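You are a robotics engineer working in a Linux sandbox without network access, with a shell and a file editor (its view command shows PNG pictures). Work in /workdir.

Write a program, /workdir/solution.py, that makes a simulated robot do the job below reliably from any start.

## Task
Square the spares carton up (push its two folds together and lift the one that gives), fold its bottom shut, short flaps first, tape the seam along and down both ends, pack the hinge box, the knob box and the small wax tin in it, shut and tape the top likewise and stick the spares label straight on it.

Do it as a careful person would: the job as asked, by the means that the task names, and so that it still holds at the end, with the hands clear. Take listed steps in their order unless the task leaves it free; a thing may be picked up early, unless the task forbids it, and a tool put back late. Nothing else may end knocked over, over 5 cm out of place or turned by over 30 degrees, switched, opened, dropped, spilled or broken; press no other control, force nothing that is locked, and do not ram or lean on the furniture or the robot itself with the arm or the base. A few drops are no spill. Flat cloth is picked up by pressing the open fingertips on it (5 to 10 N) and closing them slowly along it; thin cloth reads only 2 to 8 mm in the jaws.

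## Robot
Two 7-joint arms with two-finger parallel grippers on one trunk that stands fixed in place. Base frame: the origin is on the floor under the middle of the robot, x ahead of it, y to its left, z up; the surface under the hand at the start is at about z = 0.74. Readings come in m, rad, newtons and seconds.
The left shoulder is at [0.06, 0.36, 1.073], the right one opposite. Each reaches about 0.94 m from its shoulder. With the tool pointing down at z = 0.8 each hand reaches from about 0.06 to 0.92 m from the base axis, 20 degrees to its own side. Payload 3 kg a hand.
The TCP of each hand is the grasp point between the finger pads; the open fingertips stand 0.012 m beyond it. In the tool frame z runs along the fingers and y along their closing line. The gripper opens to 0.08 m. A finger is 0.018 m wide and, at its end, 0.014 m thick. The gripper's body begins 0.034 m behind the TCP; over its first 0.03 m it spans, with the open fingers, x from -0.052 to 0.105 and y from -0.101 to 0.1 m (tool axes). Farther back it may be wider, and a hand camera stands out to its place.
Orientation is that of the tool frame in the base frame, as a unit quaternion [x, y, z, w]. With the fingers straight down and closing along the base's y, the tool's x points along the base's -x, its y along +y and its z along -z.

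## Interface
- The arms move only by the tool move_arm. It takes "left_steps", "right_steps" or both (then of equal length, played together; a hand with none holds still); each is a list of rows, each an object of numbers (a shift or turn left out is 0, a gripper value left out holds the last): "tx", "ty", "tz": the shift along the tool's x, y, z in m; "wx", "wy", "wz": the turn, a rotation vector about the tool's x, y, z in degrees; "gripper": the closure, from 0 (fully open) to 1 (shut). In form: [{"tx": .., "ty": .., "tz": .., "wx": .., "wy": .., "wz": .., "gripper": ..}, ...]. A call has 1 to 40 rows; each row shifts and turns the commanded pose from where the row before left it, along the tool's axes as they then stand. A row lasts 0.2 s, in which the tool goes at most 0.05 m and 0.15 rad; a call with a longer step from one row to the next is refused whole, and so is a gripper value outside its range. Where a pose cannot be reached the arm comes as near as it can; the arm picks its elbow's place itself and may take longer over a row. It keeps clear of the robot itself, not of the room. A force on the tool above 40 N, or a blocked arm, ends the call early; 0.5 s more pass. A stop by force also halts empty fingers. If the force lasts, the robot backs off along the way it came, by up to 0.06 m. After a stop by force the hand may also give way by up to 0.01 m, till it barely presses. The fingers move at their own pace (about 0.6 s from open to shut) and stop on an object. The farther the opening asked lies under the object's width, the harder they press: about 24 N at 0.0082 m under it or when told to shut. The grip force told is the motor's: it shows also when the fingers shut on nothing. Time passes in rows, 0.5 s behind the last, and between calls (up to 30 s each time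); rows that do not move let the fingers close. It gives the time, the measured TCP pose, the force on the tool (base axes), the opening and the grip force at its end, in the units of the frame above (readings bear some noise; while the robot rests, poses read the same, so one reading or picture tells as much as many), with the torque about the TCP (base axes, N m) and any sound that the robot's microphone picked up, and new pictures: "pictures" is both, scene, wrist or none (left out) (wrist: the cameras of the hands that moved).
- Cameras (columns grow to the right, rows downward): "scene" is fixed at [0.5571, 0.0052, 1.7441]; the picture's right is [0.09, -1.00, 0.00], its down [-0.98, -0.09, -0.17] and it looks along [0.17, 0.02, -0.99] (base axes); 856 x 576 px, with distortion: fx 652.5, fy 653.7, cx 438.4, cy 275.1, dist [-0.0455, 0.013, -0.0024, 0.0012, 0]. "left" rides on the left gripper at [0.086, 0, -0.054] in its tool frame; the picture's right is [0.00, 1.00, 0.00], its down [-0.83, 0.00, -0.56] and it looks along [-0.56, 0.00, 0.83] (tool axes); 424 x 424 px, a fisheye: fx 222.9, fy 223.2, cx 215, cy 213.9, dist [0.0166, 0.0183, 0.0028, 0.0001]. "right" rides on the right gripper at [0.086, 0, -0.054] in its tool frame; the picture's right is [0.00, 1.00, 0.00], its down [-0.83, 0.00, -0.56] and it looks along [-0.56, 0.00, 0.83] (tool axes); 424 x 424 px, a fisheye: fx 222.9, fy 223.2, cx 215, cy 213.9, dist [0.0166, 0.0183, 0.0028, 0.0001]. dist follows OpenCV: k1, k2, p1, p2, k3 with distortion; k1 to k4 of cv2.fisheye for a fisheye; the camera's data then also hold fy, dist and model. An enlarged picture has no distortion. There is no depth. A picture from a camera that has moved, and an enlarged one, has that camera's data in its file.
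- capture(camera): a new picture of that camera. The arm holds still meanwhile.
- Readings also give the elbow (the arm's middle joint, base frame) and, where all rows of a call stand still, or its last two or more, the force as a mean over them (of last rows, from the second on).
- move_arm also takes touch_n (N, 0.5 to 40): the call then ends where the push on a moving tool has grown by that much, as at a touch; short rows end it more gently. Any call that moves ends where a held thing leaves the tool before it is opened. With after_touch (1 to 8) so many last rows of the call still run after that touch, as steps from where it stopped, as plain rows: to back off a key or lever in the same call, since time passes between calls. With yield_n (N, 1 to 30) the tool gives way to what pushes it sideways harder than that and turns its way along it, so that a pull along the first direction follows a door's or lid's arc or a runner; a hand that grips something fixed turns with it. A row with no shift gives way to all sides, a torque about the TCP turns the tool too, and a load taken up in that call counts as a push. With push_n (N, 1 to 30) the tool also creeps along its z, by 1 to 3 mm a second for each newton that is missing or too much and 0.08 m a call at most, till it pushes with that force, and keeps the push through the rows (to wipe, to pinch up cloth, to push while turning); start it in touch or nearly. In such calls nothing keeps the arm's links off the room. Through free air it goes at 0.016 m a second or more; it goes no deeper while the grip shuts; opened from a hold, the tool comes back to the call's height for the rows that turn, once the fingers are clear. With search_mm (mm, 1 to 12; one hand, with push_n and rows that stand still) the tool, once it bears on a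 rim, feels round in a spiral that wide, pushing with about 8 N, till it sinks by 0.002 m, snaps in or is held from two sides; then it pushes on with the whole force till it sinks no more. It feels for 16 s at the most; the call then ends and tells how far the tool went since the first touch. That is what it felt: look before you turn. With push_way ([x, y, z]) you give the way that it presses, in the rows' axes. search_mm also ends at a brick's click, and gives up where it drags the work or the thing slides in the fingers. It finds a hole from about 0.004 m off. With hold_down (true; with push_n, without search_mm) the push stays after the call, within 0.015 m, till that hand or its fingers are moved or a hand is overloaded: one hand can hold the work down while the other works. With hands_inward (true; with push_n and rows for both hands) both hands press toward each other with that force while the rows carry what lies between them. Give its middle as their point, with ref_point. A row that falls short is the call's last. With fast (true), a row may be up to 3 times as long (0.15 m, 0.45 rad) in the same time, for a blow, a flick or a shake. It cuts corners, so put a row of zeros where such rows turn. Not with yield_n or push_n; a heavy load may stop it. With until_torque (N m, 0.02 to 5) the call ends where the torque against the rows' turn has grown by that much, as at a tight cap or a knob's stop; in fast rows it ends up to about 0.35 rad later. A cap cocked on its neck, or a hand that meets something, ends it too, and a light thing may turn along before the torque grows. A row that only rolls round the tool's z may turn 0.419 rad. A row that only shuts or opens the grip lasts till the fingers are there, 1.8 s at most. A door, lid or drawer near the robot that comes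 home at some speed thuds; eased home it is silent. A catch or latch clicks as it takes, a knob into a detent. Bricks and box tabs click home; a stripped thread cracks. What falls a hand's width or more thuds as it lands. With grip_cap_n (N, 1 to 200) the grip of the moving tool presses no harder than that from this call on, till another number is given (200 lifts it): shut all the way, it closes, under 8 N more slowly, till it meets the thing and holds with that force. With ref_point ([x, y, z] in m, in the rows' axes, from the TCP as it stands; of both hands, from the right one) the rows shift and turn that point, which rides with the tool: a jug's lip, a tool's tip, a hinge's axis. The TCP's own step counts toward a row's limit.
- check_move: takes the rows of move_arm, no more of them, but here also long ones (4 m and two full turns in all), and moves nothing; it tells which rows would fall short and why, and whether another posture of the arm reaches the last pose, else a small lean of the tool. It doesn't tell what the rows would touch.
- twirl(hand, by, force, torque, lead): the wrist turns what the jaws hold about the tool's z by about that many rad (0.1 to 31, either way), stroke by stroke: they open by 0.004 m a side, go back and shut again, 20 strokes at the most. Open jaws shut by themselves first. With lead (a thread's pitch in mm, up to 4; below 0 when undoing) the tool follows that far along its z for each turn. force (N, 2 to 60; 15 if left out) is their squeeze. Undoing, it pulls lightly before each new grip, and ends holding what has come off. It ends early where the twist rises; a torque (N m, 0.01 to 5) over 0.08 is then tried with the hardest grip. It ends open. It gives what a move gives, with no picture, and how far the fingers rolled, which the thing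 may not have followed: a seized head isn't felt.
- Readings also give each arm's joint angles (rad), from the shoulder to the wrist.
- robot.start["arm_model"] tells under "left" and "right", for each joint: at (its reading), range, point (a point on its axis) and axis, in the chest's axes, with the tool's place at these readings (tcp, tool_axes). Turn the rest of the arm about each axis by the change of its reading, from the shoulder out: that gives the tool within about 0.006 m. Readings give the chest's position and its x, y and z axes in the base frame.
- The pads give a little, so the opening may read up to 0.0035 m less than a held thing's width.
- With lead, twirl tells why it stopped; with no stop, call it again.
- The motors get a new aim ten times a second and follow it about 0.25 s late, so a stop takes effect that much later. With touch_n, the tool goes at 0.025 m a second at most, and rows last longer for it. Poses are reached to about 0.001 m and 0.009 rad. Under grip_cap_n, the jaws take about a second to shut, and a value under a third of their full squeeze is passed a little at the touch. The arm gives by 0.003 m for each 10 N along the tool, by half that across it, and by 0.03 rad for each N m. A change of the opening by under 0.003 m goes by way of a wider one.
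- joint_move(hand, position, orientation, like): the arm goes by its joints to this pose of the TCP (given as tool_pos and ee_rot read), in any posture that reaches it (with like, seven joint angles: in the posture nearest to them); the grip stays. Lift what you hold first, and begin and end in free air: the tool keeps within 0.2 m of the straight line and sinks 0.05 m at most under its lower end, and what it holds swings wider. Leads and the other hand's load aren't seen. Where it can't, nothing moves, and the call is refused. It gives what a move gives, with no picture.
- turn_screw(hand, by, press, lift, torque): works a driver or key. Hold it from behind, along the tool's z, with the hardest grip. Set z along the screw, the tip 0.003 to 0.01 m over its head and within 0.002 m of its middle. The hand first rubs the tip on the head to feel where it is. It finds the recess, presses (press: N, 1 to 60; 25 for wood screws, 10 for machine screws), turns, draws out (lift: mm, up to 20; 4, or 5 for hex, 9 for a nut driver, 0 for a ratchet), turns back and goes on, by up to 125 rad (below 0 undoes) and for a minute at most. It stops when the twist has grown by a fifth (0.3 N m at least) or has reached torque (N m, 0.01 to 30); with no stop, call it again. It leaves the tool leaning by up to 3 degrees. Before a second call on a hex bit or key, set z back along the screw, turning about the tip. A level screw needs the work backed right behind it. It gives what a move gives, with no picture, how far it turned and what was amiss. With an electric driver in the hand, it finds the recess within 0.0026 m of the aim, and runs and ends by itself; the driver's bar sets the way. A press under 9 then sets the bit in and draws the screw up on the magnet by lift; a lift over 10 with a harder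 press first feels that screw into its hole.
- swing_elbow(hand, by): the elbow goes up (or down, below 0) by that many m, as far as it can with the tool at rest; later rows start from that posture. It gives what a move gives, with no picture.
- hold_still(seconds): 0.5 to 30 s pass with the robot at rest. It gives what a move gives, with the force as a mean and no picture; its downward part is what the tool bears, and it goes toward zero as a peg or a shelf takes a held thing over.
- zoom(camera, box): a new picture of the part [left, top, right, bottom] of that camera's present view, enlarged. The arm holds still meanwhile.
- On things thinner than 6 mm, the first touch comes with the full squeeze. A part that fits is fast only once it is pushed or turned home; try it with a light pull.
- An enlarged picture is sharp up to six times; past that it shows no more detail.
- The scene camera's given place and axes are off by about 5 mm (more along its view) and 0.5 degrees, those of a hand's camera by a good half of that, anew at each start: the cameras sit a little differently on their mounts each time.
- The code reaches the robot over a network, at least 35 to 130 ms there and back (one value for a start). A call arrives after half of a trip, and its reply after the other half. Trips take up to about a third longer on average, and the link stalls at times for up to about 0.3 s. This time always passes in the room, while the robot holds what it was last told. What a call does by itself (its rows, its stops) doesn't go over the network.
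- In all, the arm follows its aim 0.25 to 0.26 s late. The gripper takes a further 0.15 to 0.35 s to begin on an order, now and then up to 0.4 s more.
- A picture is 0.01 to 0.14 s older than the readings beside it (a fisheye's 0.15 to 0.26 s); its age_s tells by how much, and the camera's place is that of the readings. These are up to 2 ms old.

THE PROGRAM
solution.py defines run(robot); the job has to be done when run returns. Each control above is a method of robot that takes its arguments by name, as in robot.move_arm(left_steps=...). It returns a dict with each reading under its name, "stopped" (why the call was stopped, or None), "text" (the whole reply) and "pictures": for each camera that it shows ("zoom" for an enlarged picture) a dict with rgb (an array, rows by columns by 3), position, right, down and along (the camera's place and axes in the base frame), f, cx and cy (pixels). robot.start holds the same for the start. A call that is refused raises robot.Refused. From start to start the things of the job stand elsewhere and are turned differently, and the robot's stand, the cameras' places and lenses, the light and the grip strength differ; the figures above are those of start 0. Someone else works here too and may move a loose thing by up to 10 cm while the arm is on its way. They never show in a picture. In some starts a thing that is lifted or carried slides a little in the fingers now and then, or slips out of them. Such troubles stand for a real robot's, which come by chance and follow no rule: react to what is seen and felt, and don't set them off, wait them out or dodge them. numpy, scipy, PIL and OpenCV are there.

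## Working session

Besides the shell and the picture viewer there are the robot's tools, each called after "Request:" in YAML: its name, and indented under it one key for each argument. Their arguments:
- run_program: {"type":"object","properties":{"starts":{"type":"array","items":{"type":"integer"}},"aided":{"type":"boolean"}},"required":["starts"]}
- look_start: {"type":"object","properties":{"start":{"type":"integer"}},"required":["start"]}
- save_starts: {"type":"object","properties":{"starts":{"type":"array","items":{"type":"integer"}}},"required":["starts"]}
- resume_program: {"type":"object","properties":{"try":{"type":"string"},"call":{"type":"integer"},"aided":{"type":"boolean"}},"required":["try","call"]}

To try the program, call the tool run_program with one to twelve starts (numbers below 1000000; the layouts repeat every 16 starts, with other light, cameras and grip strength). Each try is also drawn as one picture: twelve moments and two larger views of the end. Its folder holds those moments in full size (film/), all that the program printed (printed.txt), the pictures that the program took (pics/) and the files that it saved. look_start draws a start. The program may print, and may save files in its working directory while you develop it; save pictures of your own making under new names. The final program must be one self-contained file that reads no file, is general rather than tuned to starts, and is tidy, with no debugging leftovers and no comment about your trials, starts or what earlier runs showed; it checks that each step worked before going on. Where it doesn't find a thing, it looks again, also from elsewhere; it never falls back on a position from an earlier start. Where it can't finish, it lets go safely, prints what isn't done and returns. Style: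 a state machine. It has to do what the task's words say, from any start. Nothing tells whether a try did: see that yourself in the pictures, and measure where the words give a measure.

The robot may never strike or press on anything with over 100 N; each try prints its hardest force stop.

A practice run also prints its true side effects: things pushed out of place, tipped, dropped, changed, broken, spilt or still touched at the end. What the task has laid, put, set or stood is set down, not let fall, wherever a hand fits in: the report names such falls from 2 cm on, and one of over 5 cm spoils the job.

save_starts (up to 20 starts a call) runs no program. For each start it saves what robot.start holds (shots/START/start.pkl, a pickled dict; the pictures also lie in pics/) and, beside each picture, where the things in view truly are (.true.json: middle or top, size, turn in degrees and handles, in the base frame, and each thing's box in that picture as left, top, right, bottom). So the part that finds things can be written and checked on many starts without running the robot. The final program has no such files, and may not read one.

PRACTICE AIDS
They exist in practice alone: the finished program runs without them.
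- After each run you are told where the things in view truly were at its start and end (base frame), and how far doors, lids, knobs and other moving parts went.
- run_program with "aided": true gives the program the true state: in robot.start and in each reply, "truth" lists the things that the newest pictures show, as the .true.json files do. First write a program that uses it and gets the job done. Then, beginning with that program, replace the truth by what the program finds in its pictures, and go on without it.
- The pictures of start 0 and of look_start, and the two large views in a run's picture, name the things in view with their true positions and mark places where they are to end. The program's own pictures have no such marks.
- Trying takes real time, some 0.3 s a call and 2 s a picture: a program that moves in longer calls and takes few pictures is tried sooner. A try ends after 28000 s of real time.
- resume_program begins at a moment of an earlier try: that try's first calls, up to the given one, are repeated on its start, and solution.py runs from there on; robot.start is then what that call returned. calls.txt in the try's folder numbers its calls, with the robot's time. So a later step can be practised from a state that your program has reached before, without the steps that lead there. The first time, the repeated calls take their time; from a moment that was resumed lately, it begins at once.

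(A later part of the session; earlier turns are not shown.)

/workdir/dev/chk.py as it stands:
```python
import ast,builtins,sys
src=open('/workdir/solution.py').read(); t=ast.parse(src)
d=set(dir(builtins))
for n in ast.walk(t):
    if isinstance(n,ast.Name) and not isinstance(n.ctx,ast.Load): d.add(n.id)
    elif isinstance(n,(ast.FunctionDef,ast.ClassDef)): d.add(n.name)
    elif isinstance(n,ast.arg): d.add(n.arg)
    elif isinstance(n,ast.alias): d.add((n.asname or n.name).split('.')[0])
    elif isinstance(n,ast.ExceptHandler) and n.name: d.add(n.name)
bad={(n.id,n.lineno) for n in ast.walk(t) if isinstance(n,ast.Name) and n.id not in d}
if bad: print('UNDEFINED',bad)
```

```bash
cd /workdir; sed -n 420,700p src/p3.py
```

```text
        self.arms.move(**{hand: [aloft(self.arms.at(hand), TABLE + 0.2),
                                 pose([0.55, self.station_y + 0.33 * SIDE[hand], 1.1], down(-50 * SIDE[hand]))]
                          for hand in hands})
        for hand in hands:
            self.arms.lift_elbow(hand)

    def look_at_flat(self):
        x, y = self.places[FLAT][:2]
        views = self.views(**{hand: [aloft(self.arms.at(hand), TABLE + 0.2), gaze([x, y + 0.12 * side, TABLE], 0, 8, 0.34)]
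                              for hand, side in SIDE.items()})
        for hand in SIDE:
            self.arms.lift_elbow(hand)
        if not self.locate(FLAT, views):
            self.find([FLAT])
        return self.places[FLAT]

    def place_flat(self):
        """Slides the flat carton to the station, square to the robot."""
        target = np.array([STATION_X + 0.005, self.station_y, 0, TABLE])

        def hands(place, height):
            return [standing(*place) @ touching([0, 0.135 * side, top + height], down(60 * side))
                    for side, top in ((1, 0.009), (-1, 0.0125))]

        for _ in range(3):
            place = self.look_at_flat()
            if np.linalg.norm(place[:2] - target[:2]) < 0.012 and abs(place[2]) < 4:
                return self.square_up
            self.both([hands(place, 0.03)], width=0.04)
            self.both([hands(place, -0.003)], step=0.008)
            self.both([hands(target, -0.003)], step=0.012)
            self.both([hands(target, 0.03)], step=0.02)
            self.places[FLAT] = target
        raise Setback("the flat carton will not slide")

    def square_up(self):
        """Pushes the two folds together, lifts the left one, which gives, and works the tube past square."""
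        flat = standing(*self.places[FLAT])

        def at_folds(gap, left_height=0.0, right_height=0.0):
            return (on_fold(flat, 1, [0, 0.19 + gap, 0.003 + left_height], 5),
                    on_fold(flat, -1, [0, -0.19 - gap, 0.0095 + right_height], 7))

        self.both([at_folds(0.012, 0.035, 0.035)], width=0.04)
        self.both([at_folds(0.012)], step=0.008)
        self.both([at_folds(0.009)], step=0.008)
        self.both([at_folds(-0.012)], step=0.004)
        if min(side * self.arms.force(hand)[1] for hand, side in SIDE.items()) < 8:
            self.both([at_folds(0.012)], step=0.008)
            raise Setback("the fingers missed the folds")
        self.both([at_folds(-0.0125, 0.03)], step=0.004)
        self.both([on_folds(flat, *row) for row in (
            (-0.03, 11, 6, 0.007, 5, 12), (-0.03, 15, 13, 0.005, 10, 20), (-0.03, 21, 21, 0.004, 16, 28),
            (-0.03, 28, 28, 0.003, 22, 35), (-0.03, 36, 35, 0.002, 28, 40), (-0.03, 45, 43, 0.002, 33, 44),
            (-0.03, 54, 50, 0.002, 38, 45), (-0.03, 68, 67, 0.002, 45, 45))], step=0.014)
        self.both([on_folds(flat, -0.04, 50, 52, 0.001, 35, 45), on_folds(flat, -0.06, 35, 50, 0.001, 28, 45)], step=0.014)
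        left, right = on_folds(flat, -0.09, 5, 50, 0.001, 22, 45)
        self.both([on_folds(flat, -0.08, 20, 50, 0.001, 24, 45), (left, right)], step=0.014)
        self.arms.move(right=shifted(right, [0, -0.06, -0.01]), step=0.008)
        self.arms.move(left=shifted(left, [0, 0.03, 0]), step=0.008)
        self.both([(pose([0.6, self.places[FLAT][1] + 0.26, 1.02], down(45)),
                    pose([0.6, self.places[FLAT][1] - 0.3, 1.05], down(-45)))])
        if not self.sees_tube():
            raise Setback("the carton did not open")
        return self.stand_up

    def sees_tube(self):
        """Looks whether the flat carton has opened into a tube."""
        x, y, yaw, _ = self.places[FLAT]
        self.prospect = Carton("lying", x, y - 0.03, yaw, shear=55)
        with suppress(Setback):
            self.inspect()
        if self.carton and self.carton.shear < 30:
            self.carton = None
        return self.carton is not None

    def stand_up(self):
        """Pinches the upper bottom flap and tips the tube away from the robot, so that it stands bottom up."""
        tube = self.carton
        height = 2 * HALF_WIDTH * sin(tube.shear) + 1.5 * BOARD
        hinge, pivot = np.array([-0.051, -HALF_WIDTH * cos(tube.shear), height]), np.array([0.13, 0, 0])
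        start = np.array([tube.x, tube.y, tube.yaw])
        end = np.array([STATION_X - 0.133 - height / 2, self.station_y, 0])

        def tipped(angle):
            rotation = rot(Y, angle / 2 - 45) @ down(90)
            spot = pivot + rot(Y, angle) @ (hinge - pivot) - 0.062 * rotation[:, 2]
            return standing(*(start + (end - start) * angle / 90)) @ pose(spot, rotation)

        pinch = standing(*start) @ pose(hinge + [-0.052, 0, 0.003], rot(Y, -45) @ down(90))
        self.stand_by("left")
        self.arms.move(right=[shifted(pinch, [-0.06, 0, 0.08]), shifted(pinch, [-0.06, 0, 0])], width=0.056)
        self.arms.move(right=pinch, step=0.015)
        if not 0.0015 < self.arms.grip("right", 0) < 0.012:
            self.arms.grip("right", 0.056)
            self.arms.move(right=shifted(pinch, [-0.06, 0, 0]), step=0.015)
            raise Setback("the fingers missed the flap")
        self.prospect = Carton("inverted", STATION_X + 0.025, self.station_y + 0.02, -95, shear=tube.shear, back=-8)
        self.arms.move(right=[tipped(angle) for angle in (0, 10, 20, 30, 45, 60, 75, 90)], step=0.025)
        self.arms.grip("right", 0.04)
        self.inspect()
        if self.carton.posture != "inverted":
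            raise Setback("the tube did not stand up")
        self.tick_off("square the carton up")
        return self.fold_short_flaps

    def fold_short_flaps(self):
        """Folds both short flaps in at once, well past level; that also pulls the tube square."""
        carton = self.carton

        def hands(fold, radius, off=0.0):
            squared = np.interp(fold, (0, 10, 20, 32, 45, 60, 75), (0, 0.1, 0.35, 0.6, 0.83, 0.93, 1))
            shear = carton.shear + squared * (90 - carton.shear)
            return [on_short_flap(carton, side, shear, fold, radius, off) for side in (1, -1)]

        ready = hands(0, 0.055, 0.02)
        self.both([[raised(hand, 0.05) for hand in ready], ready], width=OPEN)
        self.prospect = replace(carton, shear=88, ends=(67, 67))
        self.both([hands(*row) for row in ((0, 0.055), (10, 0.055), (20, 0.055), (32, 0.055), (45, 0.055), (60, 0.053),
                                           (75, 0.05), (90, 0.048), (105, 0.048), (118, 0.05))], step=0.007)
        self.both([hands(105, 0.048), hands(90, 0.048), hands(70, 0.048), [raised(hand, 0.06) for hand in hands(70, 0.048)]],
                  step=0.012)
        self.inspect()
        if abs(self.carton.shear - 90) > 10 or min(self.carton.ends) < 40:
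            raise Setback("the short flaps did not stay folded")
        return self.turn_lengthwise

    def swivel(self, y, yaw):
        """Slides and turns the standing carton to a place by its front flap."""
        for _ in range(3):
            carton = self.carton
            start, end = np.array([carton.x, carton.y, carton.yaw]), np.array([STATION_X, y, yaw])
            if np.linalg.norm(end[:2] - start[:2]) < 0.02 and abs(end[2] - start[2]) < 6:
                return
            hinge = pose([0, -HALF_WIDTH - BOARD / 2, carton.long_hinge], rot(X, -max(carton.front, 0)))
            pinch = hinge @ pose([0, 0, 0.065], down(180))
            way = [standing(*(start + share * (end - start))) @ pinch for share in np.linspace(0, 1, 8)]
            self.stand_by("left")
            self.arms.move(right=backed(way[0], 0.06), width=0.045)
            self.arms.move(right=way[0], step=0.015)
            if not 0.0015 < self.arms.grip("right", 0) < 0.012:
                raise Setback("the fingers missed the flap")
            self.prospect = replace(carton, x=STATION_X, y=y, yaw=yaw)
            self.arms.move(right=way, step=0.02, turn=0.1)
            self.arms.grip("right", 0.04)
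            self.inspect()
        raise Setback("the carton will not turn")

    def turn_lengthwise(self):
        """Turns the seam to point away from the robot, the way that the tape will run."""
        self.swivel(min(self.station_y, max(self.station_y - 0.05, 0)), 0)
        return self.spread_back_flap if self.carton.back > -18 else self.fold_front_flap

    def spread_back_flap(self):
        """Bends the back flap outward to make room for a hand, while the other hand steadies the carton."""
        carton = self.carton

        def hands(back, front, back_off=0.0, front_off=0.0):
            return (on_long_flap(carton, 1, back, 0.066, 12, back_off, inside=True),
                    on_long_flap(carton, -1, front, 0.045, 8, front_off, inside=True))

        ready = hands(max(carton.back, 0), max(carton.front, 0), 0.008, 0.012)
        self.both([[raised(hand, 0.06) for hand in ready], ready], width=0.04)
        self.prospect = replace(carton, front=-2, back=-29)
        self.both([hands(*row) for row in ((0, 2), (-15, -5), (-30, -6), (-45, -6), (-65, -5))], step=0.012)
        self.both([hands(-65, 0, 0.04, 0.008)], step=0.012)
        self.inspect()
        if self.carton.back > -15:
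            raise Setback("the back flap did not stay spread")
        return self.pack if self.unpacked and self.face == "top" else self.fold_front_flap

    def fold_front_flap(self):
        """Holds the short flaps down till the front flap lies over them, then creases that flap flat."""
        carton, arms = self.carton, self.arms

        def holder(height, y=0.02):
            return carton.frame @ touching([0, y, carton.short_hinge + BOARD + height], down(-90))

        def edge(*folds, radius=0.078):
            return [on_front_edge(carton, max(fold, carton.front), radius) for fold in folds]

        self.prospect = replace(carton, shear=90, front=40, ends=(85, 85))
        if carton.front < 12:
            self.both([(holder(0.09), *edge(-90, radius=0.13)), (holder(0.045), *edge(-90, radius=0.095))],
                      width={"left": OPEN, "right": 0.04})
            arms.move(right=edge(-90, radius=0.09) + edge(-90), step=0.006)
            arms.move(left=holder(-0.002), step=0.012)
            arms.move(right=edge(12, 24, 36), step=0.008)
            arms.move(left=[holder(0.02, 0.028), holder(0.06, 0.06), holder(0.1, 0.14)], step=0.015)
        else:
            arms.move(right=[backed(*edge(0), 0.07), backed(*edge(0), 0.015)], width=0.04)
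            arms.move(right=edge(0, 36), step=0.008)
        arms.move(right=edge(48, 60, 74, 87), step=0.008)
        arms.move(right=[*edge(74, 60, 45), backed(*edge(40), 0.04)], step=0.02)
        self.inspect()
        if self.carton.front < 30:
            raise Setback("the front flap did not stay folded")
        return self.fold_back_flap

    def fold_back_flap(self):
        """Folds the back flap flat while the other hand has the front flap down and keeps the carton from sliding."""
        carton, arms, width = self.carton, self.arms, 0.056

        def corner(*folds):
            return [on_front_corner(carton, fold, width) for fold in folds]

        def pusher(*rows):
            return [on_long_flap(carton, 1, fold, radius, 40, off) for fold, radius, off in rows]

        ready = (*pusher((carton.back, 0.07, 0.015)), *corner(carton.front - 15))
        self.both([[raised(hand, 0.07) for hand in ready], ready], width={"left": 0.04, "right": width})
        arms.move(right=corner(50, 70, 94), step=0.008)
        arms.rest("right")
        if arms.force("right")[2] < 3:
            raise Setback("the finger missed the front flap")
        self.prospect = replace(carton, shear=90, front=48, back=44, ends=(88, 88))
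        rising = [(fold, 0.068, 0) for fold in np.linspace(carton.back, max(carton.back, 55), 5)]
        if arms.move(left=pusher(*rising, (70, 0.062, -0.001), (80, 0.057, -0.002), (90, 0.054, -0.003)), touch_n=18):
            raise Setback("the back flap is jammed")
        arms.grip("right", width + 0.008)
        with suppress(Setback):  # Leaving the corner can feel to the robot like losing a load.
            arms.move(left=pusher((70, 0.06, 0), (45, 0.065, 0.01), (20, 0.1, 0.02)),
                      right=[*corner(70, 40), raised(*corner(30), 0.05)], step=0.02)
        self.inspect()
        if min(self.carton.front, self.carton.back) < 34:
            raise Setback("the long flaps did not stay folded")
        return self.hold_shut

    def hold_shut(self):
        """Comes down astride the seam with the left hand, closing its fingers as the flaps sink."""
        carton, radius = self.carton, 0.066

        def astride(height):
            return carton.frame @ touching([-0.035, 0, carton.top + height], rot(Y, -20) @ down(0), across=FINGER_HALF_WIDTH)

        def width(fold):
            return 2 * (HALF_WIDTH - radius * sin(fold) + BOARD * cos(fold))

        self.arms.move(left=[astride(0.11), astride(0.067)], width=width(40))
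        for fold in (44, 54, 66, 80):
            self.arms.move(left=astride(radius * cos(fold)), step=0.005, width=width(fold))
        self.hold_down(astride(0))
        self.tick_off(f"fold the {self.face} shut")
        return self.fetch_gun

    def hold_down(self, spot):
        """Leaves the left hand bearing on the shut flaps."""
        self.arms.move(left=raised(spot, -0.004), step=0.008)
        self.arms.push("left", -Z, 17, hold_down=True)
        if abs(self.arms.at("left")[2, 3] - spot[2, 3]) > 0.006:
            raise Setback("the flaps are not shut under the fingers")

    def gun(self, x, height, slope, y=0.0):
        return with_gun(self.carton, self.roller, x, height, slope, y)

    def roller_place(self):
        """Where the roller is, from the middle of the seam."""
        gun = np.linalg.inv(self.carton.frame) @ self.arms.at("right") @ np.linalg.inv(GUN_GRASP)
        return carry(gun, self.roller) - self.carton.top * Z

    def meet(self, normal, distance, newtons):
        """Puts the roller against the face of the carton that lies at a distance along its normal. Returns its place."""
        self.arms.push("right", -self.carton.frame[:3, :3] @ normal, newtons, seconds=4)
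        if abs(self.roller_place() @ normal - distance - ROLLER_RADIUS) > 0.022:
            raise Setback("the roller does not meet the carton")
        return self.roller_place()

    def roll(self, *way, step=0.006):
        """Takes the roller through some (x, height, slope) and listens whether the tape stays whole."""
        self.arms.move(right=[self.gun(*spot) for spot in way], step=step)
        if "snap" in self.arms.sounds:
            raise Setback("the tape tore")

    def check_tape_ran(self):
        if "rip" not in self.arms.sounds:
            raise Setback("the tape did not run")
        self.arms.sounds = ""

    def over_gun_place(self):
        return pose([0.6, self.places[GUN][1] + 0.06, 1.03], down(0))
```

```bash
cd /workdir; sed -n 700,960p src/p3.py
```

```text
    def put_gun_back(self):
        """Takes the gun off the carton, if it is at work there, then the left hand, and lays the gun where it was."""
        hand = self.arms.at("right")
        if hand[2, 2] > -0.5:
            x, y, height = self.roller_place()
            clear = shifted(hand, [0.03 * np.sign(x) * (height < -0.005), 0, 0])
            self.arms.move(right=[clear, raised(clear, max(0.055 - height, 0))], step=0.012)
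            self.arms.move(left=[raised(self.arms.at("left"), 0.04), shifted(self.arms.at("left"), [0, 0.04, 0.1])])
            self.arms.move(right=[self.gun(max(x, -0.04), max(height, 0.07), 45, min(y, -0.16)), self.over_gun_place()],
                           step=0.03, turn=0.1)
        self.set_down("right", self.places[GUN])

    def return_gun(self):
        """Lays a gun that has slipped back where it belongs; a shallow grasp keeps the hand above the label feeder."""
        self.stand_by(*SIDE)
        self.pick_up("right", GUN, lambda place: raised(standing(*place) @ GUN_GRASP, 0.014), HANDLE)
        self.set_down("right", self.gun_home)
        self.gun_home = None
        return self.take_stock

    def fetch_gun(self):
        """Takes up the tape gun and brings its roller behind the carton's far wall."""
        self.roller = GUN_ROLLER
        self.pick_up("right", GUN, lambda place: standing(*place) @ GUN_GRASP, HANDLE)
        self.arms.move(right=[aloft(self.arms.at("right"), 0.97), self.over_gun_place(), self.gun(0.145, 0.06, 45, -0.2),
                              self.gun(0.145, 0.04, 80)], step=0.03, turn=0.1)
        self.arms.move(right=self.gun(0.14, -TAPE_END, 80), step=0.02)
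        return self.tape_far_end

    def tape_far_end(self):
        """Rolls the tape up the far wall and sets the roller down on the top, just past the edge that would catch it."""
        self.arms.sounds = ""
        x = self.meet(X, HALF_LENGTH + BOARD, 3)[0] - 0.005
        self.arms.move(right=self.gun(x, 0.008 - TAPE_END, 80), step=0.004)
        self.arms.sounds = self.arms.sounds.replace("snap", "")
        self.roll((x, 0.022, 80), (x - 0.013, 0.022, 80))
        self.check_tape_ran()
        self.roller = self.roller + (self.meet(Z, 0, 4)[2] - ROLLER_RADIUS) * X
        self.roll((0.095, 0.008, 80), (0.062, 0.008, 83))
        return self.tape_seam

    def tape_seam(self):
        """Moves the left hand out of the gun's way, to beside the seam, and rolls on to past the near edge."""
        carton, arms = self.carton, self.arms

        def beside_seam(height):
            return carton.frame @ touching([0, 0.06, carton.top + height], rot(X, -42) @ down(-90), across=FINGER_HALF_WIDTH)

        self.prospect = replace(carton, front=90, back=90, ends=(90, 90))
        lifted = shifted(arms.aim["left"], [-0.01, 0, 0.055])
        arms.move(left=[lifted, pose(lifted[:3, 3] + [-0.02, 0.04, 0], down(-45)), shifted(beside_seam(0.05), [-0.04, 0.03, 0]),
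                        beside_seam(0.02)])
        self.hold_down(beside_seam(0))
        self.roll((-0.02, 0.004, 55), (-0.1, 0.001, 22), step=0.012)
        self.check_tape_ran()
        return self.tape_near_end

    def tape_near_end(self):
        """Goes wide of the near edge, rolls the tape down the wall and tips the gun till its blade cuts."""
        self.roll((-0.14, 0.001, 22), (-0.14, -0.009, 22), step=0.005)
        x = self.meet(-X, HALF_LENGTH + BOARD, 4)[0] + 0.003
        self.roll((x, -0.015, 22), (x, -TAPE_END, 22), step=0.005)
        self.check_tape_ran()
        for slope in (40, 50, 56, 62, 70):
            self.arms.move(right=self.gun(x - 0.00045 * max(slope - 50, 0), -TAPE_END, slope), step=0.008)
            if "snap" in self.arms.sounds:
                return self.check_tape
        raise Setback("the tape was not cut")

    def check_tape(self):
        """Puts the gun back and looks whether the tape holds the flaps shut all along the seam."""
        self.put_gun_back()
        views = self.inspect()
        if min(self.carton.front, self.carton.back) < 75 or self.carton.taped(views) < 0.95:
            raise Setback("the tape does not cover the seam")
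        self.tick_off(f"tape the {self.face}")
        return self.fetch_label if self.face == "top" else self.turn_over

    def turn_over(self):
        """Squeezes the carton between both hands, lifts it and rolls it over onto its taped bottom."""
        carton, middle = self.carton, 0.075
        grip = carton.top - middle + 0.002

        def hands(*args):
            return on_long_walls(carton, *args)

        self.both([[carton.frame @ pose([0, 0.17 * side, 0.3], down(-90 * side)) for side in (1, -1)],
                   hands(0.22, -180, -38, 0.04), hands(grip, -180, -38, 0.02)], width=OPEN)
        self.both([hands(grip, -180, -38, -0.005)], step=0.005)
        self.both([hands(grip + 0.03, -180, -38, -0.005)], step=0.01)
        self.both([hands(0.2, -180, 0, -0.0045)], step=0.02, turn=0.08)
        self.both([hands(0.2, roll, 0, -0.0045) for roll in (-135, -90, -45, 0)], turn=0.12)
        self.both([hands(middle + 0.03, 0, 24, -0.0045)], step=0.02, turn=0.08)
        self.both([hands(middle - 0.005, 0, 24, -0.0045)], touch_n=3)
        apart = [shifted(self.arms.at(hand), [0, 0.03 * side, 0.005]) for hand, side in SIDE.items()]
        self.both([apart], step=0.008)
        self.both([[raised(hand, 0.1) for hand in apart],
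                   [carton.frame @ pose([0, 0.22 * side, 0.3], down(70 * side)) for side in (1, -1)]])
        self.inspect()
        if self.carton.posture != "upright":
            raise Setback("the carton did not turn over")
        return self.spread_back_flap

    def pack(self):
        """Puts the next item on the carton's floor: the boxes go to the two ends and the tin between them."""
        item, carton, arms = self.unpacked[0], self.carton, self.arms
        x, roll, lowest = {KNOBS: (0, 26, 0.04), HINGES: (0.006, -7, 0.044), TIN: (0.003, 3, 0.03)}[item]
        self.stand_by("right")
        self.pick_up("left", item, lambda place: self.grasp_for("left", item, place, 10), item.size[1])
        arms.move(left=[aloft(arms.at("left"), TABLE + 0.26), in_carton(carton, x, 0.26, roll), in_carton(carton, x, 0.2, roll)],
                  step=0.03)
        arms.move(left=in_carton(carton, x, lowest, roll), touch_n=4)
        if arms.at("left")[2, 3] > TABLE + lowest + 0.05:
            raise Setback(f"the {item.name} does not go in")
        self.release("left")
        self.unpacked.remove(item)
        self.leave_carton()
        return self.make_room

    def leave_carton(self):
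        self.arms.move(left=[raised(self.arms.at("left"), 0.025), in_carton(self.carton, 0, 0.21, 0)], step=0.02)

    def make_room(self):
        """Pushes the boxes in the carton to its two ends, so that the middle is free for what is still to come."""
        for _ in range(5):
            seen = self.look_inside()
            ways = [way for box, way in ((KNOBS, -1), (HINGES, 1))
                    if box not in self.unpacked and way * seen.get(box, 0) < box.size[1] / 2 + 0.046]
            if not ways or not self.unpacked:
                break
            self.shove(ways[0])
        self.inspect()
        if self.unpacked:
            return self.pack
        self.tick_off("pack the carton")
        return self.turn_crosswise

    def shove(self, way):
        """Lowers the shut fingers into the middle of the carton and opens them, which pushes a box toward an end.

        Where they come down on the box itself, they drag it that way by its lid, which makes room for the next try.
        """
        arms = self.arms

        def swung(share, height):
            return in_carton(self.carton, 0.005 * way * share, height, -5 * way * share)

        arms.move(left=swung(-1, 0.07), step=0.02, width=0)
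        if arms.move(left=swung(-1, 0.04), touch_n=3):
            arms.push("left", -Z, 5)
            arms.move(left=swung(1, arms.aim["left"][2, 3] - TABLE), step=0.004, turn=0.04)
        else:
            arms.move(left=swung(0, 0.039), step=0.008)
            arms.grip("left", OPEN)
            arms.grip("left", 0.05)
        self.leave_carton()

    def turn_crosswise(self):
        """Turns the carton so that each hand has a short flap before it."""
        if abs(self.carton.yaw + 90) > 20:
            self.swivel(self.station_y, -90)
        return self.fold_short_flaps

    def fetch_label(self):
        """Scoops up the end of the label that stands out of its feeder, pinches it and draws the label off."""
        def hand(place, x, height, width=0.05):
            return pinching(standing(*place[:2], place[2] + 90, TABLE + FEEDER_HEIGHT), x, height, 60, width)

        self.stand_by("left")
        place = self.close_in("right", LABEL, lambda place: backed(hand(place, -0.05, 0), 0.13), 0.05)
        self.arms.move(right=[hand(place, -0.075, height) for height in (0.03, -0.014)], step=0.012)
        self.arms.move(right=[hand(place, -0.049, -0.014), hand(place, -0.039, 0.014)], step=0.006)
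        for width in (0.036, 0.022, 0.008, 0):
            self.arms.move(right=hand(place, -0.039, 0.014, width), width=width)
        self.arms.move(right=hand(place, -0.06, 0.06, 0), step=0.012)
        if LABEL.fit(self.views(right=hand(place, -0.09, 0.16, 0)), place)[1] > 0.6:
            raise Setback("the label stayed in its feeder")
        del self.places[LABEL]
        return self.stick_label

    def stick_label(self):
        """Lays the label along the front flap; the left hand pins its far end while the right one peels off it."""
        carton, arms = self.carton, self.arms
        frame = carton.frame @ pose([-0.007, -HALF_WIDTH / 2, carton.top])
        pin = frame @ touching([0.046, 0.01, 0], rot(Y, 8) @ down(180), FINGER_HALF_WIDTH, (OPEN + FINGER_THICKNESS) / 2)
        arms.move(right=[pinching(frame, -0.002, height, 45) for height in (0.16, 0.1)], step=0.03)
        arms.move(right=[pinching(frame, x, height, 45) for x, height in (
            (-0.002, 0.076), (-0.008, 0.07), (-0.022, 0.048), (-0.032, 0.02))], step=0.006)
        arms.move(left=[shifted(pin, [0.01, 0.2, 0.1]), shifted(pin, [0.015, 0.07, 0.03])], width=OPEN)
        arms.move(left=[shifted(pin, [0.005, 0, 0.02]), pin], step=0.01)
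        arms.push("left", -Z, 10)
        for width in (0.012, 0.024):
            arms.move(right=pinching(frame, -0.032 - width / 4, 0.02, 45, width), width=width)
        arms.move(right=pinching(frame, -0.06, 0.016, 45, 0.024), step=0.004)
        arms.move(right=pinching(frame, -0.09, 0.016, 45, 0.024), step=0.006)
        arms.move(right=pinching(frame, -0.11, 0.06, 45, 0.024), step=0.012)
        return self.press_label

    def press_label(self):
        """Presses the label on from end to end and looks whether it sits straight."""
        carton, arms = self.carton, self.arms
        frame = carton.frame @ pose([0, -HALF_WIDTH / 2, carton.top])

        def dab(x, height):
            return frame @ touching([x, 0, height], down(180))

        self.stand_by("right")
        arms.move(left=[raised(arms.at("left"), 0.02), dab(0.048, 0.03)], step=0.02)
        arms.grip("left", 0.03)
        for x in np.linspace(0.048, -0.048, 7):
            arms.move(left=[dab(x, 0.012), dab(x, -0.004)], step=0.006)
            arms.move(left=dab(x, 0.012), step=0.01)
        views = self.inspect()
        middle = carry(self.carton.frame, [0, -HALF_WIDTH / 2, self.carton.top])
        place, score = LABEL.fit(views, [*middle[:2], self.carton.yaw - 90, middle[2] - FEEDER_HEIGHT])
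        if score < 0.4 or abs(wrap(place[2] - self.carton.yaw + 90)) > 8:
            raise Setback("the label is not seen to sit straight")
        self.tick_off("stick the label on")
        self.stand_by(*SIDE)
        return None

    def take_stock(self):
        """After a setback: finds the loose things again, sees how far the carton has got and goes on from there."""
        if self.station_y is None:
            return self.survey
        self.find([GUN])
        if self.gun_home is not None:
            return self.return_gun
        if self.carton:
            self.inspect()
        elif not self.sees_tube():
            self.find([FLAT, *ITEMS])
            return self.clear_space
        carton = self.carton
        if carton.posture == "lying":
            return self.stand_up
        self.tick_off("square the carton up")
        if self.is_done("tape the top"):
            if LABEL in self.places:
                return self.fetch_label
            return self.stick_label if self.arms.width("right") < 0.002 else self.press_label
        if self.is_done(f"tape the {self.face}"):
            return self.turn_over
        if self.face == "top" and not self.is_done("pack the carton"):
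            return self.find_unpacked if carton.back < -15 else self.spread_back_flap
        if carton.front > 34:
            return self.hold_shut if carton.back > 34 else self.fold_back_flap
        if carton.front > 12:
            return self.fold_front_flap
        return self.turn_lengthwise if min(carton.ends) > 40 else self.turn_crosswise

    def find_unpacked(self):
        """Sees which items are in the carton and where on the table the others are."""
        self.look_inside()
        self.find(self.unpacked)
        return self.make_room


def run(robot):
    Job(robot).run()
```

```bash
cd /workdir; cat dev/b.py; cat dev/x5.py; cat dev/lg.py; cat dev/fe.py; ls runs/047_start257
```

```text
# b.py [final | RUN:CALL[:state] ...] [stop=STATE,..] [peek=STATE,..] [extra=file] : build solution.py
import sys,glob,subprocess,ast,re
a=[x for x in sys.argv[1:] if '=' not in x]; o=dict(x.split('=') for x in sys.argv[1:] if '=' in x)
s=''.join(open(f'/workdir/src/p{i}.py').read()+('\n' if i<3 else '') for i in (1,2,3))
if a[:1]!=['final']:
    h=open('/workdir/dev/harness.py').read(); R=[]
    for spec in a:
        run,call,*st=spec.split(':')
        rows=[ast.literal_eval(l) for l in open(f'/workdir/runs/{run}/states.txt')]
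        r=list([r for r in rows if r[0]==int(call)][-1])
        if st: r[1]=st[0]
        t=float(re.search(rf'after call {call} t(\d+)',open(f'/workdir/runs/{run}/log.txt').read())[1])
        R.append((t,tuple(r))); print('resume',run,r[:2],t)
    h=h.replace('_RESUMES = []','_RESUMES = '+repr(R))
    for k in ('stop','peek','quit'):
        if k in o: h=h.replace(f'_{k.upper()} = ()',f'_{k.upper()} = {o[k].split(",")!r}')
    if 'extra' in o: h+=open('/workdir/dev/'+o['extra']).read()
    s+=h
open('/workdir/solution.py','w').write(s); subprocess.run(['python3','/workdir/dev/chk.py'])

def _gun(s, tag):
    a = s.arms; a.rest("right", pictures="wrist")
    T = {t["name"]: t for t in a.reply.get("truth") or []}
    t = T.get("red tape gun")
    G = a.at("right") @ np.linalg.inv(GUN_GRASP)
    print(f"  P {tag} t{a.reply['time']:.0f} w{a.width('right')*1000:.1f}", t and (np.round(carry(np.linalg.inv(G), t["centre"]) * 1000, 1), t["yaw"], t["tilt"], t["foot_top_z"]), f"hand yaw {heading(G[:3,0]):.0f}", file=_log)

def _try(s):
    a = s.arms
    s.carton = Carton("inverted", 0.64, s.station_y, 0)
    s.stand_by(*SIDE)
    s.pick_up("right", GUN, lambda place: standing(*place) @ GUN_GRASP, HANDLE)
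    _gun(s, "lifted")
    a.rest("right"); a.rest("right"); a.rest("right")
    _gun(s, "waited")
    a.move(right=[aloft(a.at("right"), 0.97), s.over_gun_place()], step=0.03, turn=0.1)
    _gun(s, "over")
    a.move(right=[s.gun(0.145, 0.06, 45, -0.2)], step=0.03, turn=0.1)
    _gun(s, "45")
    a.move(right=[s.gun(0.145, 0.04, 80)], step=0.03, turn=0.1)
    _gun(s, "80")
    a.move(right=[s.gun(0.145, 0.06, 45, -0.2), s.over_gun_place()], step=0.03, turn=0.1)
    _gun(s, "back")
    s.set_down("right", s.places[GUN])
    return None
_try.__name__ = "clear_space"
_Dev.clear_space = _try
# lg.py RUN from to  | lg.py RUN s (summary)
import sys,re
L=open(f'/workdir/runs/{sys.argv[1]}/log.txt').read().splitlines(); n=0
def c(l):
    l=re.sub(r' \[stop(s so|ped in).*','',l); l=re.sub(r'(:\d+)?<(tape_seam|pack|run|swivel|turn_lengthwise):\d+','',l)
    l=re.sub(r' \[(left|right) joints allow.*?\]\]','',l); l=re.sub(r'\[ +','[',l); l=re.sub(r' +\]',']',l); l=re.sub(r' +',' ',l); l=re.sub(r'(?<![0-9])0\.(?=\d)','.',l)
    l=re.sub(r'STOP stopped in row (\d+) \((.)\w+ hand\): the force on the tool changed by as much',r'TOUCH\2\1',l); l=l.replace('STOP stopped in ','STOP ')
    l=re.sub(r'(rest|grip|views|press):\d+<',r'\1<',l); l=re.sub(r'<(clear_space|table_views):\d+','',l); return l.strip()
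for l in L:
    m=re.match(r'  (\d+) t',l)
    if m: n=int(m[1])
    if sys.argv[2]=='s':
        if l.startswith('STATE'): print(l.split()[1]+'@'+l.split()[4],end=' ')
        elif 'SETBACK' in l or ('STOP' in l and 'as much' not in l) or 'outside' in l: print('\n  ',c(l)[:230])
    elif sys.argv[2]=='f':
        if 'fit '+(sys.argv[3] if sys.argv[3:] else '') in l: print(n,c(l))
    elif int(sys.argv[2])<=n<=int(sys.argv[3]) and 'rest:' not in l.split('<')[0]+'' or (int(sys.argv[2])<=n<=int(sys.argv[3]) and 'views' not in l): print(c(l)[:200])
print()
# fe.py GLOB.. : far wall passes
import sys,glob,re,pickle,ast
exec(''.join(open(f'/workdir/src/p{i}.py').read() for i in (1,2,3)))
np.set_printoptions(precision=1,suppress=True,linewidth=200)
def vec(l,k): 
    m=re.search(' '+k+r'\[([^\]]*)\]',l); return np.array(m[1].split(),float)
for d in sorted(f for g in sys.argv[1:] for f in glob.glob('/workdir/runs/'+g)):
    L=open(d+'/log.txt').read().splitlines(); T=pickle.load(open(d+'/truth.pkl','rb')); J={j[0]:j[2] for j in pickle.load(open(d+'/joints.pkl','rb'))}
    S={(r[0],r[1]):r for r in map(ast.literal_eval,open(d+'/states.txt'))}
    for i,l in enumerate(L):
        if l.startswith('STATE tape_far_end'):
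            n=int(l.split()[4]); c=[v for k,v in S[n,'tape_far_end'][2][1] if k[1]=='carton'][0]; C=Carton(c[1],0,0,0).adjusted(c[2])
            I=[t for m,ts in T if m<n for t in ts if t['name']=='spares carton inside']
            err=carry(np.linalg.inv(C.frame),I[-1]['top'])[:2]*1000 if I else 0
            o=f"{d[-3:]} {c[1][:3]} y{C.y:.2f} yaw{C.yaw:.0f} err{err}"
            for k in (1,2,3):
                ll=L[i+k]
                if not re.match(r'  \d+ t',ll): break
                j=J[int(ll.split()[0])]; H=pose(j['right_tool_pos'],Rotation.from_quat(j['right_ee_rot']).as_matrix())
                r=carry(np.linalg.inv(C.frame)@H@np.linalg.inv(GUN_GRASP),GUN_ROLLER)-C.top*Z
                o+=f" | {r*1000} f{vec(ll,'f')[0]:.1f}"+(' '+ll.split('HEARD')[1].split('[')[0].strip() if 'HEARD' in ll else '')
            w=re.search(r'w([\d.]+)',L[i+1].split(']')[2])[1]; g=[re.search(r' g(\d+)',x)[1] for x in L[:i] if 'pick_up' in x and re.search(r' g(\d+)',x)][-1]
            print(o,'w'+w,'g'+g)
calls.txt
film
film.png
joints.pkl
log.txt
pics
printed.txt
solution.py
states.txt
truth.pkl
```

```bash
cd /workdir; python3 dev/lg.py 047_start257 s; python3 dev/fe.py '047*'
```

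```text
survey@0 clear_space@6 clear_space@17 clear_space@29 clear_space@39 clear_space@51 place_flat@51 square_up@60 stand_up@73 fold_short_flaps@83 turn_lengthwise@88 spread_back_flap@97 fold_front_flap@102 fold_back_flap@111 hold_shut@119 fetch_gun@126 
   135 t321 fetch_gun:1304<logged:1643 R[.785 -.052 1.09] f[-.2 .5 -.2] w26.6 STOP row 6 (right hand): the force on the tool passed its limit at 40 N (the readings are from

   SETBACK fetch_gun: Setback('the arm stopped in row 6 (right hand): the force on the tool passed its limit at 40 N (the readings are from after the stop); the commanded pose is now the measured one')
take_stock@144 
   147 t352 views<table_views<find:779 L[.671 .433 1.13] f[-.4 -.7 .8] w31.5 R[.671 -.439 1.128] f[.6 -1.1 -1.] w42.1 STOP row 8 (left hand): the force on the tool passed its limit at 40 N (the readings are from

   SETBACK take_stock: Setback('the arm stopped in row 8 (left hand): the force on the tool passed its limit at 40 N (the readings are from after the stop); the commanded pose is now the measured one')
take_stock@149 
   152 t359 views<table_views<find:779 L[.671 .435 1.129] f[-.4 .1 -.4] w31.5 R[.669 -.439 1.129] f[.7 -1. -1.3] w42.1 STOP row 8 (left hand): the force on the tool passed its limit at 40 N (the readings are from

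   SETBACK take_stock: Setback('the arm stopped in row 8 (left hand): the force on the tool passed its limit at 40 N (the readings are from after the stop); the commanded pose is now the measured one')
take_stock@154 
   157 t366 views<table_views<find:779 L[.668 .434 1.129] f[0. .8 .2] w31.5 R[.673 -.441 1.13] f[.1 -1.1 0.] w42.1 STOP row 8 (left hand): the force on the tool passed its limit at 40 N (the readings are from

   SETBACK take_stock: Setback('the arm stopped in row 8 (left hand): the force on the tool passed its limit at 40 N (the readings are from after the stop); the commanded pose is now the measured one')
take_stock@159 
   162 t374 views<table_views<find:779 L[.668 .433 1.126] f[.8 -.3 -.7] w31.5 R[.669 -.434 1.127] f[-.3 -1.5 -.8] w42.1 STOP row 7 (left hand): the force on the tool passed its limit at 40 N (the readings are from

   SETBACK take_stock: Setback('the arm stopped in row 7 (left hand): the force on the tool passed its limit at 40 N (the readings are from after the stop); the commanded pose is now the measured one')
take_stock@164 
   167 t381 views<table_views<find:779 L[.67 .434 1.129] f[.9 -.8 .6] w31.5 R[.667 -.433 1.124] f[.1 -2. -1.3] w42.1 STOP row 7 (left hand): the force on the tool passed its limit at 40 N (the readings are from

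   SETBACK take_stock: Setback('the arm stopped in row 7 (left hand): the force on the tool passed its limit at 40 N (the readings are from after the stop); the commanded pose is now the measured one')

256 inv y0.04 yaw-0 err[-2.2 -2.4] | [126.8  -0.8 -46.3] f1.8 | [125.8  -0.8 -38.6] f4.1 | [108.5   2.1  23. ] f-0.1 w22.2 g20
256 inv y0.02 yaw-11 err[-2.9 -1.5] | [126.   -2.3 -47.2] f2.5 | [123.7  -1.5 -40.5] f2.8 | [108.   -0.5  22.6] f-0.6 w22.1 g20
256 inv y0.01 yaw-14 err[-2.3 -1.9] | [125.9  -1.7 -46.2] f2.8 | [124.5  -0.8 -39. ] f3.9 | [107.7  -0.4  22.4] f-0.9 w22.2 g20
256 inv y0.01 yaw-16 err[-2.8 -0.2] | [126.4  -1.8 -44.8] f3.1 | [124.3  -0.5 -39.4] f4.4 rip | [107.8   0.5  22.3] f0.5 w21.9 g20
256 inv y0.01 yaw-16 err[-2.9 -2.5] | [125.1  -2.7 -47. ] f1.2 | [121.7  -0.6 -38.6] f3.9 | [105.6   0.1  23.3] f0.9 w22.2 g20
256 inv y0.01 yaw-16 err[-2.8 -1. ] | [125.3  -1.3 -46.1] f2.1 | [124.9  -0.5 -38.3] f3.5 | [107.   -0.9  23.5] f0.1 w21.9 g20
258 inv y0.07 yaw1 err[-2.6 -2.1] | [126.8  -0.7 -48.7] f1.0 | [125.7  -0.9 -38.7] f4.1 rip | [108.8   0.8  22.6] f-0.1 rip w22.1 g30
258 upr y0.07 yaw1 err[ 3.2 -1.5] | [124.4  -2.  -46.8] f2.8 | [122.7  -0.1 -39.6] f2.7 | [106.1   0.4  21.9] f-0.5 w21.7 g31
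258 upr y0.04 yaw-11 err[ 4.2 -0.9] | [126.5  -1.  -47.4] f1.8 | [125.3  -1.3 -38.9] f5.4 rip | [108.5  -0.4  22.2] f-0.3 rip w21.8 g30
261 inv y0.00 yaw-2 err[-3.1 -4.8] | [125.6   0.3 -47.6] f1.8 | [125.   -0.9 -38.3] f3.4 rip | [108.6  -0.2  23.3] f0.5 w21.9 g30
262 inv y0.00 yaw-0 err[-2.6 -5.1] | [126.5  -1.4 -48.4] f1.4 | [125.4  -1.  -39.1] f5.1 rip | [107.9   0.4  22.4] f-0.5 rip w22.1 g32
262 upr y0.01 yaw2 err[ 4.3 -0.6] | [126.5  -1.9 -47.1] f3.0 | [125.3  -1.8 -39.3] f4.2 rip | [107.8  -0.3  22.5] f0.2 rip w21.8 g33
263 inv y0.02 yaw-2 err[-2. -3.] | [127.5  -0.9 -46.8] f2.0 | [126.8  -0.5 -38.6] f3.1 | [109.4   0.2  22.4] f0.1 w21.9 g35
263 inv y0.01 yaw-4 err[-2.8 -1.5] | [126.    0.8 -46.8] f1.9 | [125.4  -1.9 -39.6] f4.1 rip | [108.2  -1.3  22.2] f0.0 w21.7 g35
263 upr y0.02 yaw-0 err[2.  1.1] | [125.8  -1.8 -45.8] f1.8 | [124.9  -0.  -39.2] f3.1 | [109.6   0.   23. ] f0.9 w22.1 g34
263 upr y0.02 yaw0 err[3.1 1.3] | [125.4   0.2 -46.3] f1.9 | [124.9  -0.4 -39.4] f4.5 rip | [107.8  -0.2  23.1] f0.3 rip w22.1 g35
264 inv y-0.05 yaw-2 err[-1.5  2.5] | [126.4   1.2 -45.5] f-0.6 | [125.4  -1.3 -39.2] f3.9 | [108.7  -0.3  21.2] f-0.2 w21.6 g33
264 inv y-0.06 yaw-2 err[-2.5  1.9] | [125.5  -0.3 -45.6] f0.4 | [124.1  -2.3 -39.2] f4.0 | [107.1  -1.6  22. ] f-0.2 w22.1 g33
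264 inv y-0.06 yaw-5 err[-1.8  0.8] | [125.1   1.2 -48.1] f2.3 | [124.9  -1.7 -38.6] f4.0 | [107.8   0.1  22.2] f-0.9 rip w22.2 g33
264 upr y-0.05 yaw-0 err[ 1.7 -1.5] | [124.9  -1.2 -46.3] f0.7 | [124.4  -0.2 -38.4] f4.4 rip | [108.   -0.9  21.5] f-0.8 rip w22.0 g34
266 inv y-0.05 yaw0 err[-0.3 -3.5] | [128.8  -0.8 -46.9] f1.9 | [128.3  -0.2 -39.8] f3.5 rip | [111.1   0.8  22.6] f0.2 rip w21.9 g39
266 upr y-0.05 yaw-0 err[ 4.6 -0.3] | [127.8  -1.7 -45.8] f2.1 | [126.9   0.7 -39.7] f3.8 rip | [110.7   0.2  21.7] f-0.1 rip w22.0 g38
```

```bash
cd /workdir; python3 dev/lg.py 047_start257 119 152; cat dev/jt.py; python3 dev/jt.py 047_start257 126 150; python3 dev/jt.py 047_start257 126 150 left
```

```text
fit shaded card [.64 -.05 -.35 87.827 53.103 43.35 85.332 88.415] score .77 from [.64 -.047 -.401]
fit shaded card [.64 -.05 -.322 87.68 53.018 -13.357 85.073 81.78] score .60 from [.64 -.047 -.401]
fit shaded card [.64 -.05 -.353 87.823 53.106 43.349 85.341 88.411] score .77 from [.64 -.05 -.35]
fit shaded card [.64 -.05 -.321 87.678 53.014 -13.332 85.075 81.788] score .60 from [.64 -.05 -.35]
STATE hold_shut after call 119 t283 inverted
120 t287 hold_shut:1235<logged:1643 L[.612 -.051 1.004] f[-.6 .1 0.] w79.5
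121 t289 hold_shut:1237<logged:1643 L[.61 -.048 .987] f[-.3 -.5 -.5] w73.7
122 t290 hold_shut:1237<logged:1643 L[.609 -.049 .977] f[.8 .6 1.8] w57.7
123 t292 hold_shut:1237<logged:1643 L[.608 -.05 .967] f[0. -.2 3.7] w42.7
124 t293 hold_shut:1237<logged:1643 L[.609 -.05 .952] f[3. -.3 5.9] w31.0
125 t294 hold_down:1244<hold_shut:1238<logged:1643 L[.609 -.051 .938] f[-2. -.7 10.3] w30.3
126 t297 push:248<hold_down:1245<hold_shut:1238 L[.609 -.052 .938] f[-3.2 .6 16.8] w30.3 [left_still pressing with: 17]
STATE fetch_gun after call 126 t297 inverted
127 t301 views<close_in:792<pick_up:861 R[.673 -.58 .892] f[.2 -.4 -.5] w79.6 [left_still pressing with: 17]
fit red [.668 -.535 65.067 .74] score .92 from [.672 -.54 65.647]
129 t304 pick_up:863<fetch_gun:1301<logged:1643 R[.666 -.575 .8] f[-1. -1. -1.] w43.5 [left_still pressing with: 17]
130 t306 pick_up:864<fetch_gun:1301<logged:1643 R[.666 -.573 .767] f[.2 .5 -.4] w43.5 [left_still pressing with: 17]
131 t307 grip<pick_up:866<fetch_gun:1301 R[.666 -.573 .768] f[.2 1.8 -.3] w21.9 g25 [left_still pressing with: 17]
132 t309 pick_up:871<fetch_gun:1301<logged:1643 R[.667 -.573 .827] f[-.4 .4 -4.9] w21.7 [left_still pressing with: 17]
133 t318 fetch_gun:1302<logged:1643 R[.763 -.098 1.142] f[-.3 -1.2 -4.] w21.7 [left_still pressing with: 17]
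134 t319 fetch_gun:1302<logged:1643 R[.789 -.052 1.146] f[0. -.7 -4.5] w21.7 [left_still pressing with: 17]
135 t321 fetch_gun:1304<logged:1643 R[.785 -.052 1.09] f[-.2 .5 -.2] w26.6 STOP row 6 (right hand): the force on the tool passed its limit at 40 N (the readings are from
SETBACK fetch_gun: Setback('the arm stopped in row 6 (right hand): the force on the tool passed its limit at 40 N (the readings are from after the stop); the commanded pose is now the measured one')
136 t323 put_gun_back:1284<let_go:728 R[.815 -.052 1.158] f[-.4 0. .5] w26.6
137 t325 put_gun_back:1285<let_go:728 L[.608 -.012 1.039] f[-.3 -.2 .3] w31.5
138 t331 put_gun_back:1286<let_go:728 R[.6 -.475 1.027] f[0. -.5 0.] w26.6
139 t336 set_down:887<put_gun_back:1288<let_go:728 R[.665 -.572 .791] f[-.1 -.3 -.2] w26.6
140 t337 set_down:888<put_gun_back:1288<let_go:728 R[.666 -.573 .76] f[-.3 -.3 -.6] w26.6
141 t339 grip<release:882<set_down:889 R[.666 -.573 .76] f[-.1 -.2 -.7] w42.1
142 t340 set_down:891<put_gun_back:1288<let_go:728 R[.666 -.573 .848] f[-.7 -.2 -.8] w42.1
143 t344 let_go:731 R[.666 -.573 1.07] f[-.4 -.8 -.8] w42.1
144 t345 let_go:731 L[.61 -.011 1.068] f[.6 -.3 .2] w31.5
STATE take_stock after call 144 t345 inverted
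145 t348 views<table_views<find:779 L[.608 .258 1.127] f[-.2 -.1 .3] w31.5 R[.609 -.258 1.128] f[-.1 -.2 -.6] w42.1
147 t352 views<table_views<find:779 L[.671 .433 1.13] f[-.4 -.7 .8] w31.5 R[.671 -.439 1.128] f[.6 -1.1 -1.] w42.1 STOP row 8 (left hand): the force on the tool passed its limit at 40 N (the readings 
SETBACK take_stock: Setback('the arm stopped in row 8 (left hand): the force on the tool passed its limit at 40 N (the readings are from after the stop); the commanded pose is now the measured one')
148 t352 let_go:731 R[.67 -.438 1.128] f[0. -.2 -.2] w42.1
149 t353 let_go:731 L[.671 .434 1.129] f[.4 .8 .6] w31.5
STATE take_stock after call 149 t353 inverted
150 t355 views<table_views<find:779 L[.609 .262 1.126] f[.3 .5 -.4] w31.5 R[.608 -.259 1.127] f[.6 0. .2] w42.1
152 t359 views<table_views<find:779 L[.671 .435 1.129] f[-.4 .1 -.4] w31.5 R[.669 -.439 1.129] f[.7 -1. -1.3] w42.1 STOP row 8 (left hand): the force on the tool passed its limit at 40 N (the readings
SETBACK take_stock: Setback('the arm stopped in row 8 (left hand): the force on the tool passed its limit at 40 N (the readings are from after the stop); the commanded pose is now the measured one')

import sys,pickle,numpy as np
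np.set_printoptions(precision=2,suppress=True,linewidth=200)
J=pickle.load(open(f'/workdir/runs/{sys.argv[1]}/joints.pkl','rb')); h=sys.argv[4] if sys.argv[4:] else 'right'; p=None
for n,t,r in J:
    q=np.array(r[h+'_joint angles'])
    if int(sys.argv[2])<=n<=int(sys.argv[3]) and (p is None or abs(q-p).max()>.08): print(n,q,'tcp',np.array(r[h+'_tool_pos']),'el',np.array(r[h+'_elbow'])); p=q
126 [ 0.17 -0.32  0.05  2.25  0.45  0.93 -1.05] tcp [ 0.55 -0.2   1.17] el [ 0.04 -0.36  1.4 ]
127 [-0.16  0.53 -0.2   1.81  0.14  0.8  -1.57] tcp [ 0.67 -0.58  0.89] el [ 0.28 -0.41  1.3 ]
129 [-0.16  0.69 -0.18  1.83  0.19  0.65 -1.6 ] tcp [ 0.67 -0.58  0.8 ] el [ 0.32 -0.42  1.26]
133 [ 0.1   0.61 -0.02  1.45  1.63  1.49  0.77] tcp [ 0.76 -0.1   1.14] el [ 0.31 -0.33  1.29]
134 [0.15 0.72 0.01 1.26 1.64 1.42 0.98] tcp [ 0.79 -0.05  1.15] el [ 0.33 -0.32  1.26]
135 [0.14 0.76 0.02 1.31 1.63 1.42 0.89] tcp [ 0.79 -0.05  1.09] el [ 0.33 -0.32  1.24]
136 [0.13 0.82 0.03 1.07 1.6  1.41 1.07] tcp [ 0.81 -0.05  1.16] el [ 0.35 -0.32  1.23]
138 [ 0.02  0.06 -0.23  2.12  0.02  0.96 -0.22] tcp [ 0.6  -0.48  1.03] el [ 0.16 -0.38  1.39]
139 [-0.18  0.7  -0.16  1.84  0.18  0.62 -1.59] tcp [ 0.67 -0.57  0.79] el [ 0.32 -0.42  1.26]
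142 [-0.15  0.59 -0.2   1.85  0.17  0.71 -1.58] tcp [ 0.67 -0.57  0.85] el [ 0.3  -0.41  1.29]
143 [-0.14  0.29 -0.22  1.69  0.07  1.16 -1.51] tcp [ 0.67 -0.57  1.07] el [ 0.22 -0.4   1.35]
145 [ 0.16 -0.11  0.04  2.11 -0.04  0.94  0.21] tcp [ 0.61 -0.26  1.13] el [ 0.11 -0.35  1.4 ]
147 [ 0.    0.07 -0.16  1.88  0.14  1.01 -0.6 ] tcp [ 0.67 -0.44  1.13] el [ 0.16 -0.37  1.38]
150 [ 0.15 -0.12  0.04  2.12 -0.05  0.93  0.22] tcp [ 0.61 -0.26  1.13] el [ 0.1  -0.35  1.4 ]
126 [ 0.53  0.46  0.14  1.87 -0.49  0.59  1.03] tcp [ 0.61 -0.05  0.94] el [0.24 0.24 1.32]
137 [ 0.46  0.25  0.18  1.92 -0.36  0.72  0.86] tcp [ 0.61 -0.01  1.04] el [0.19 0.28 1.36]
145 [ 0.2  -0.12 -0.    2.12 -0.05  0.93  0.22] tcp [0.61 0.26 1.13] el [0.1  0.35 1.39]
147 [ 0.04  0.07 -0.19  1.87  0.14  1.03 -0.58] tcp [0.67 0.43 1.13] el [0.17 0.37 1.38]
150 [ 0.19 -0.12  0.    2.12 -0.05  0.93  0.21] tcp [0.61 0.26 1.13] el [0.11 0.35 1.4 ]
```

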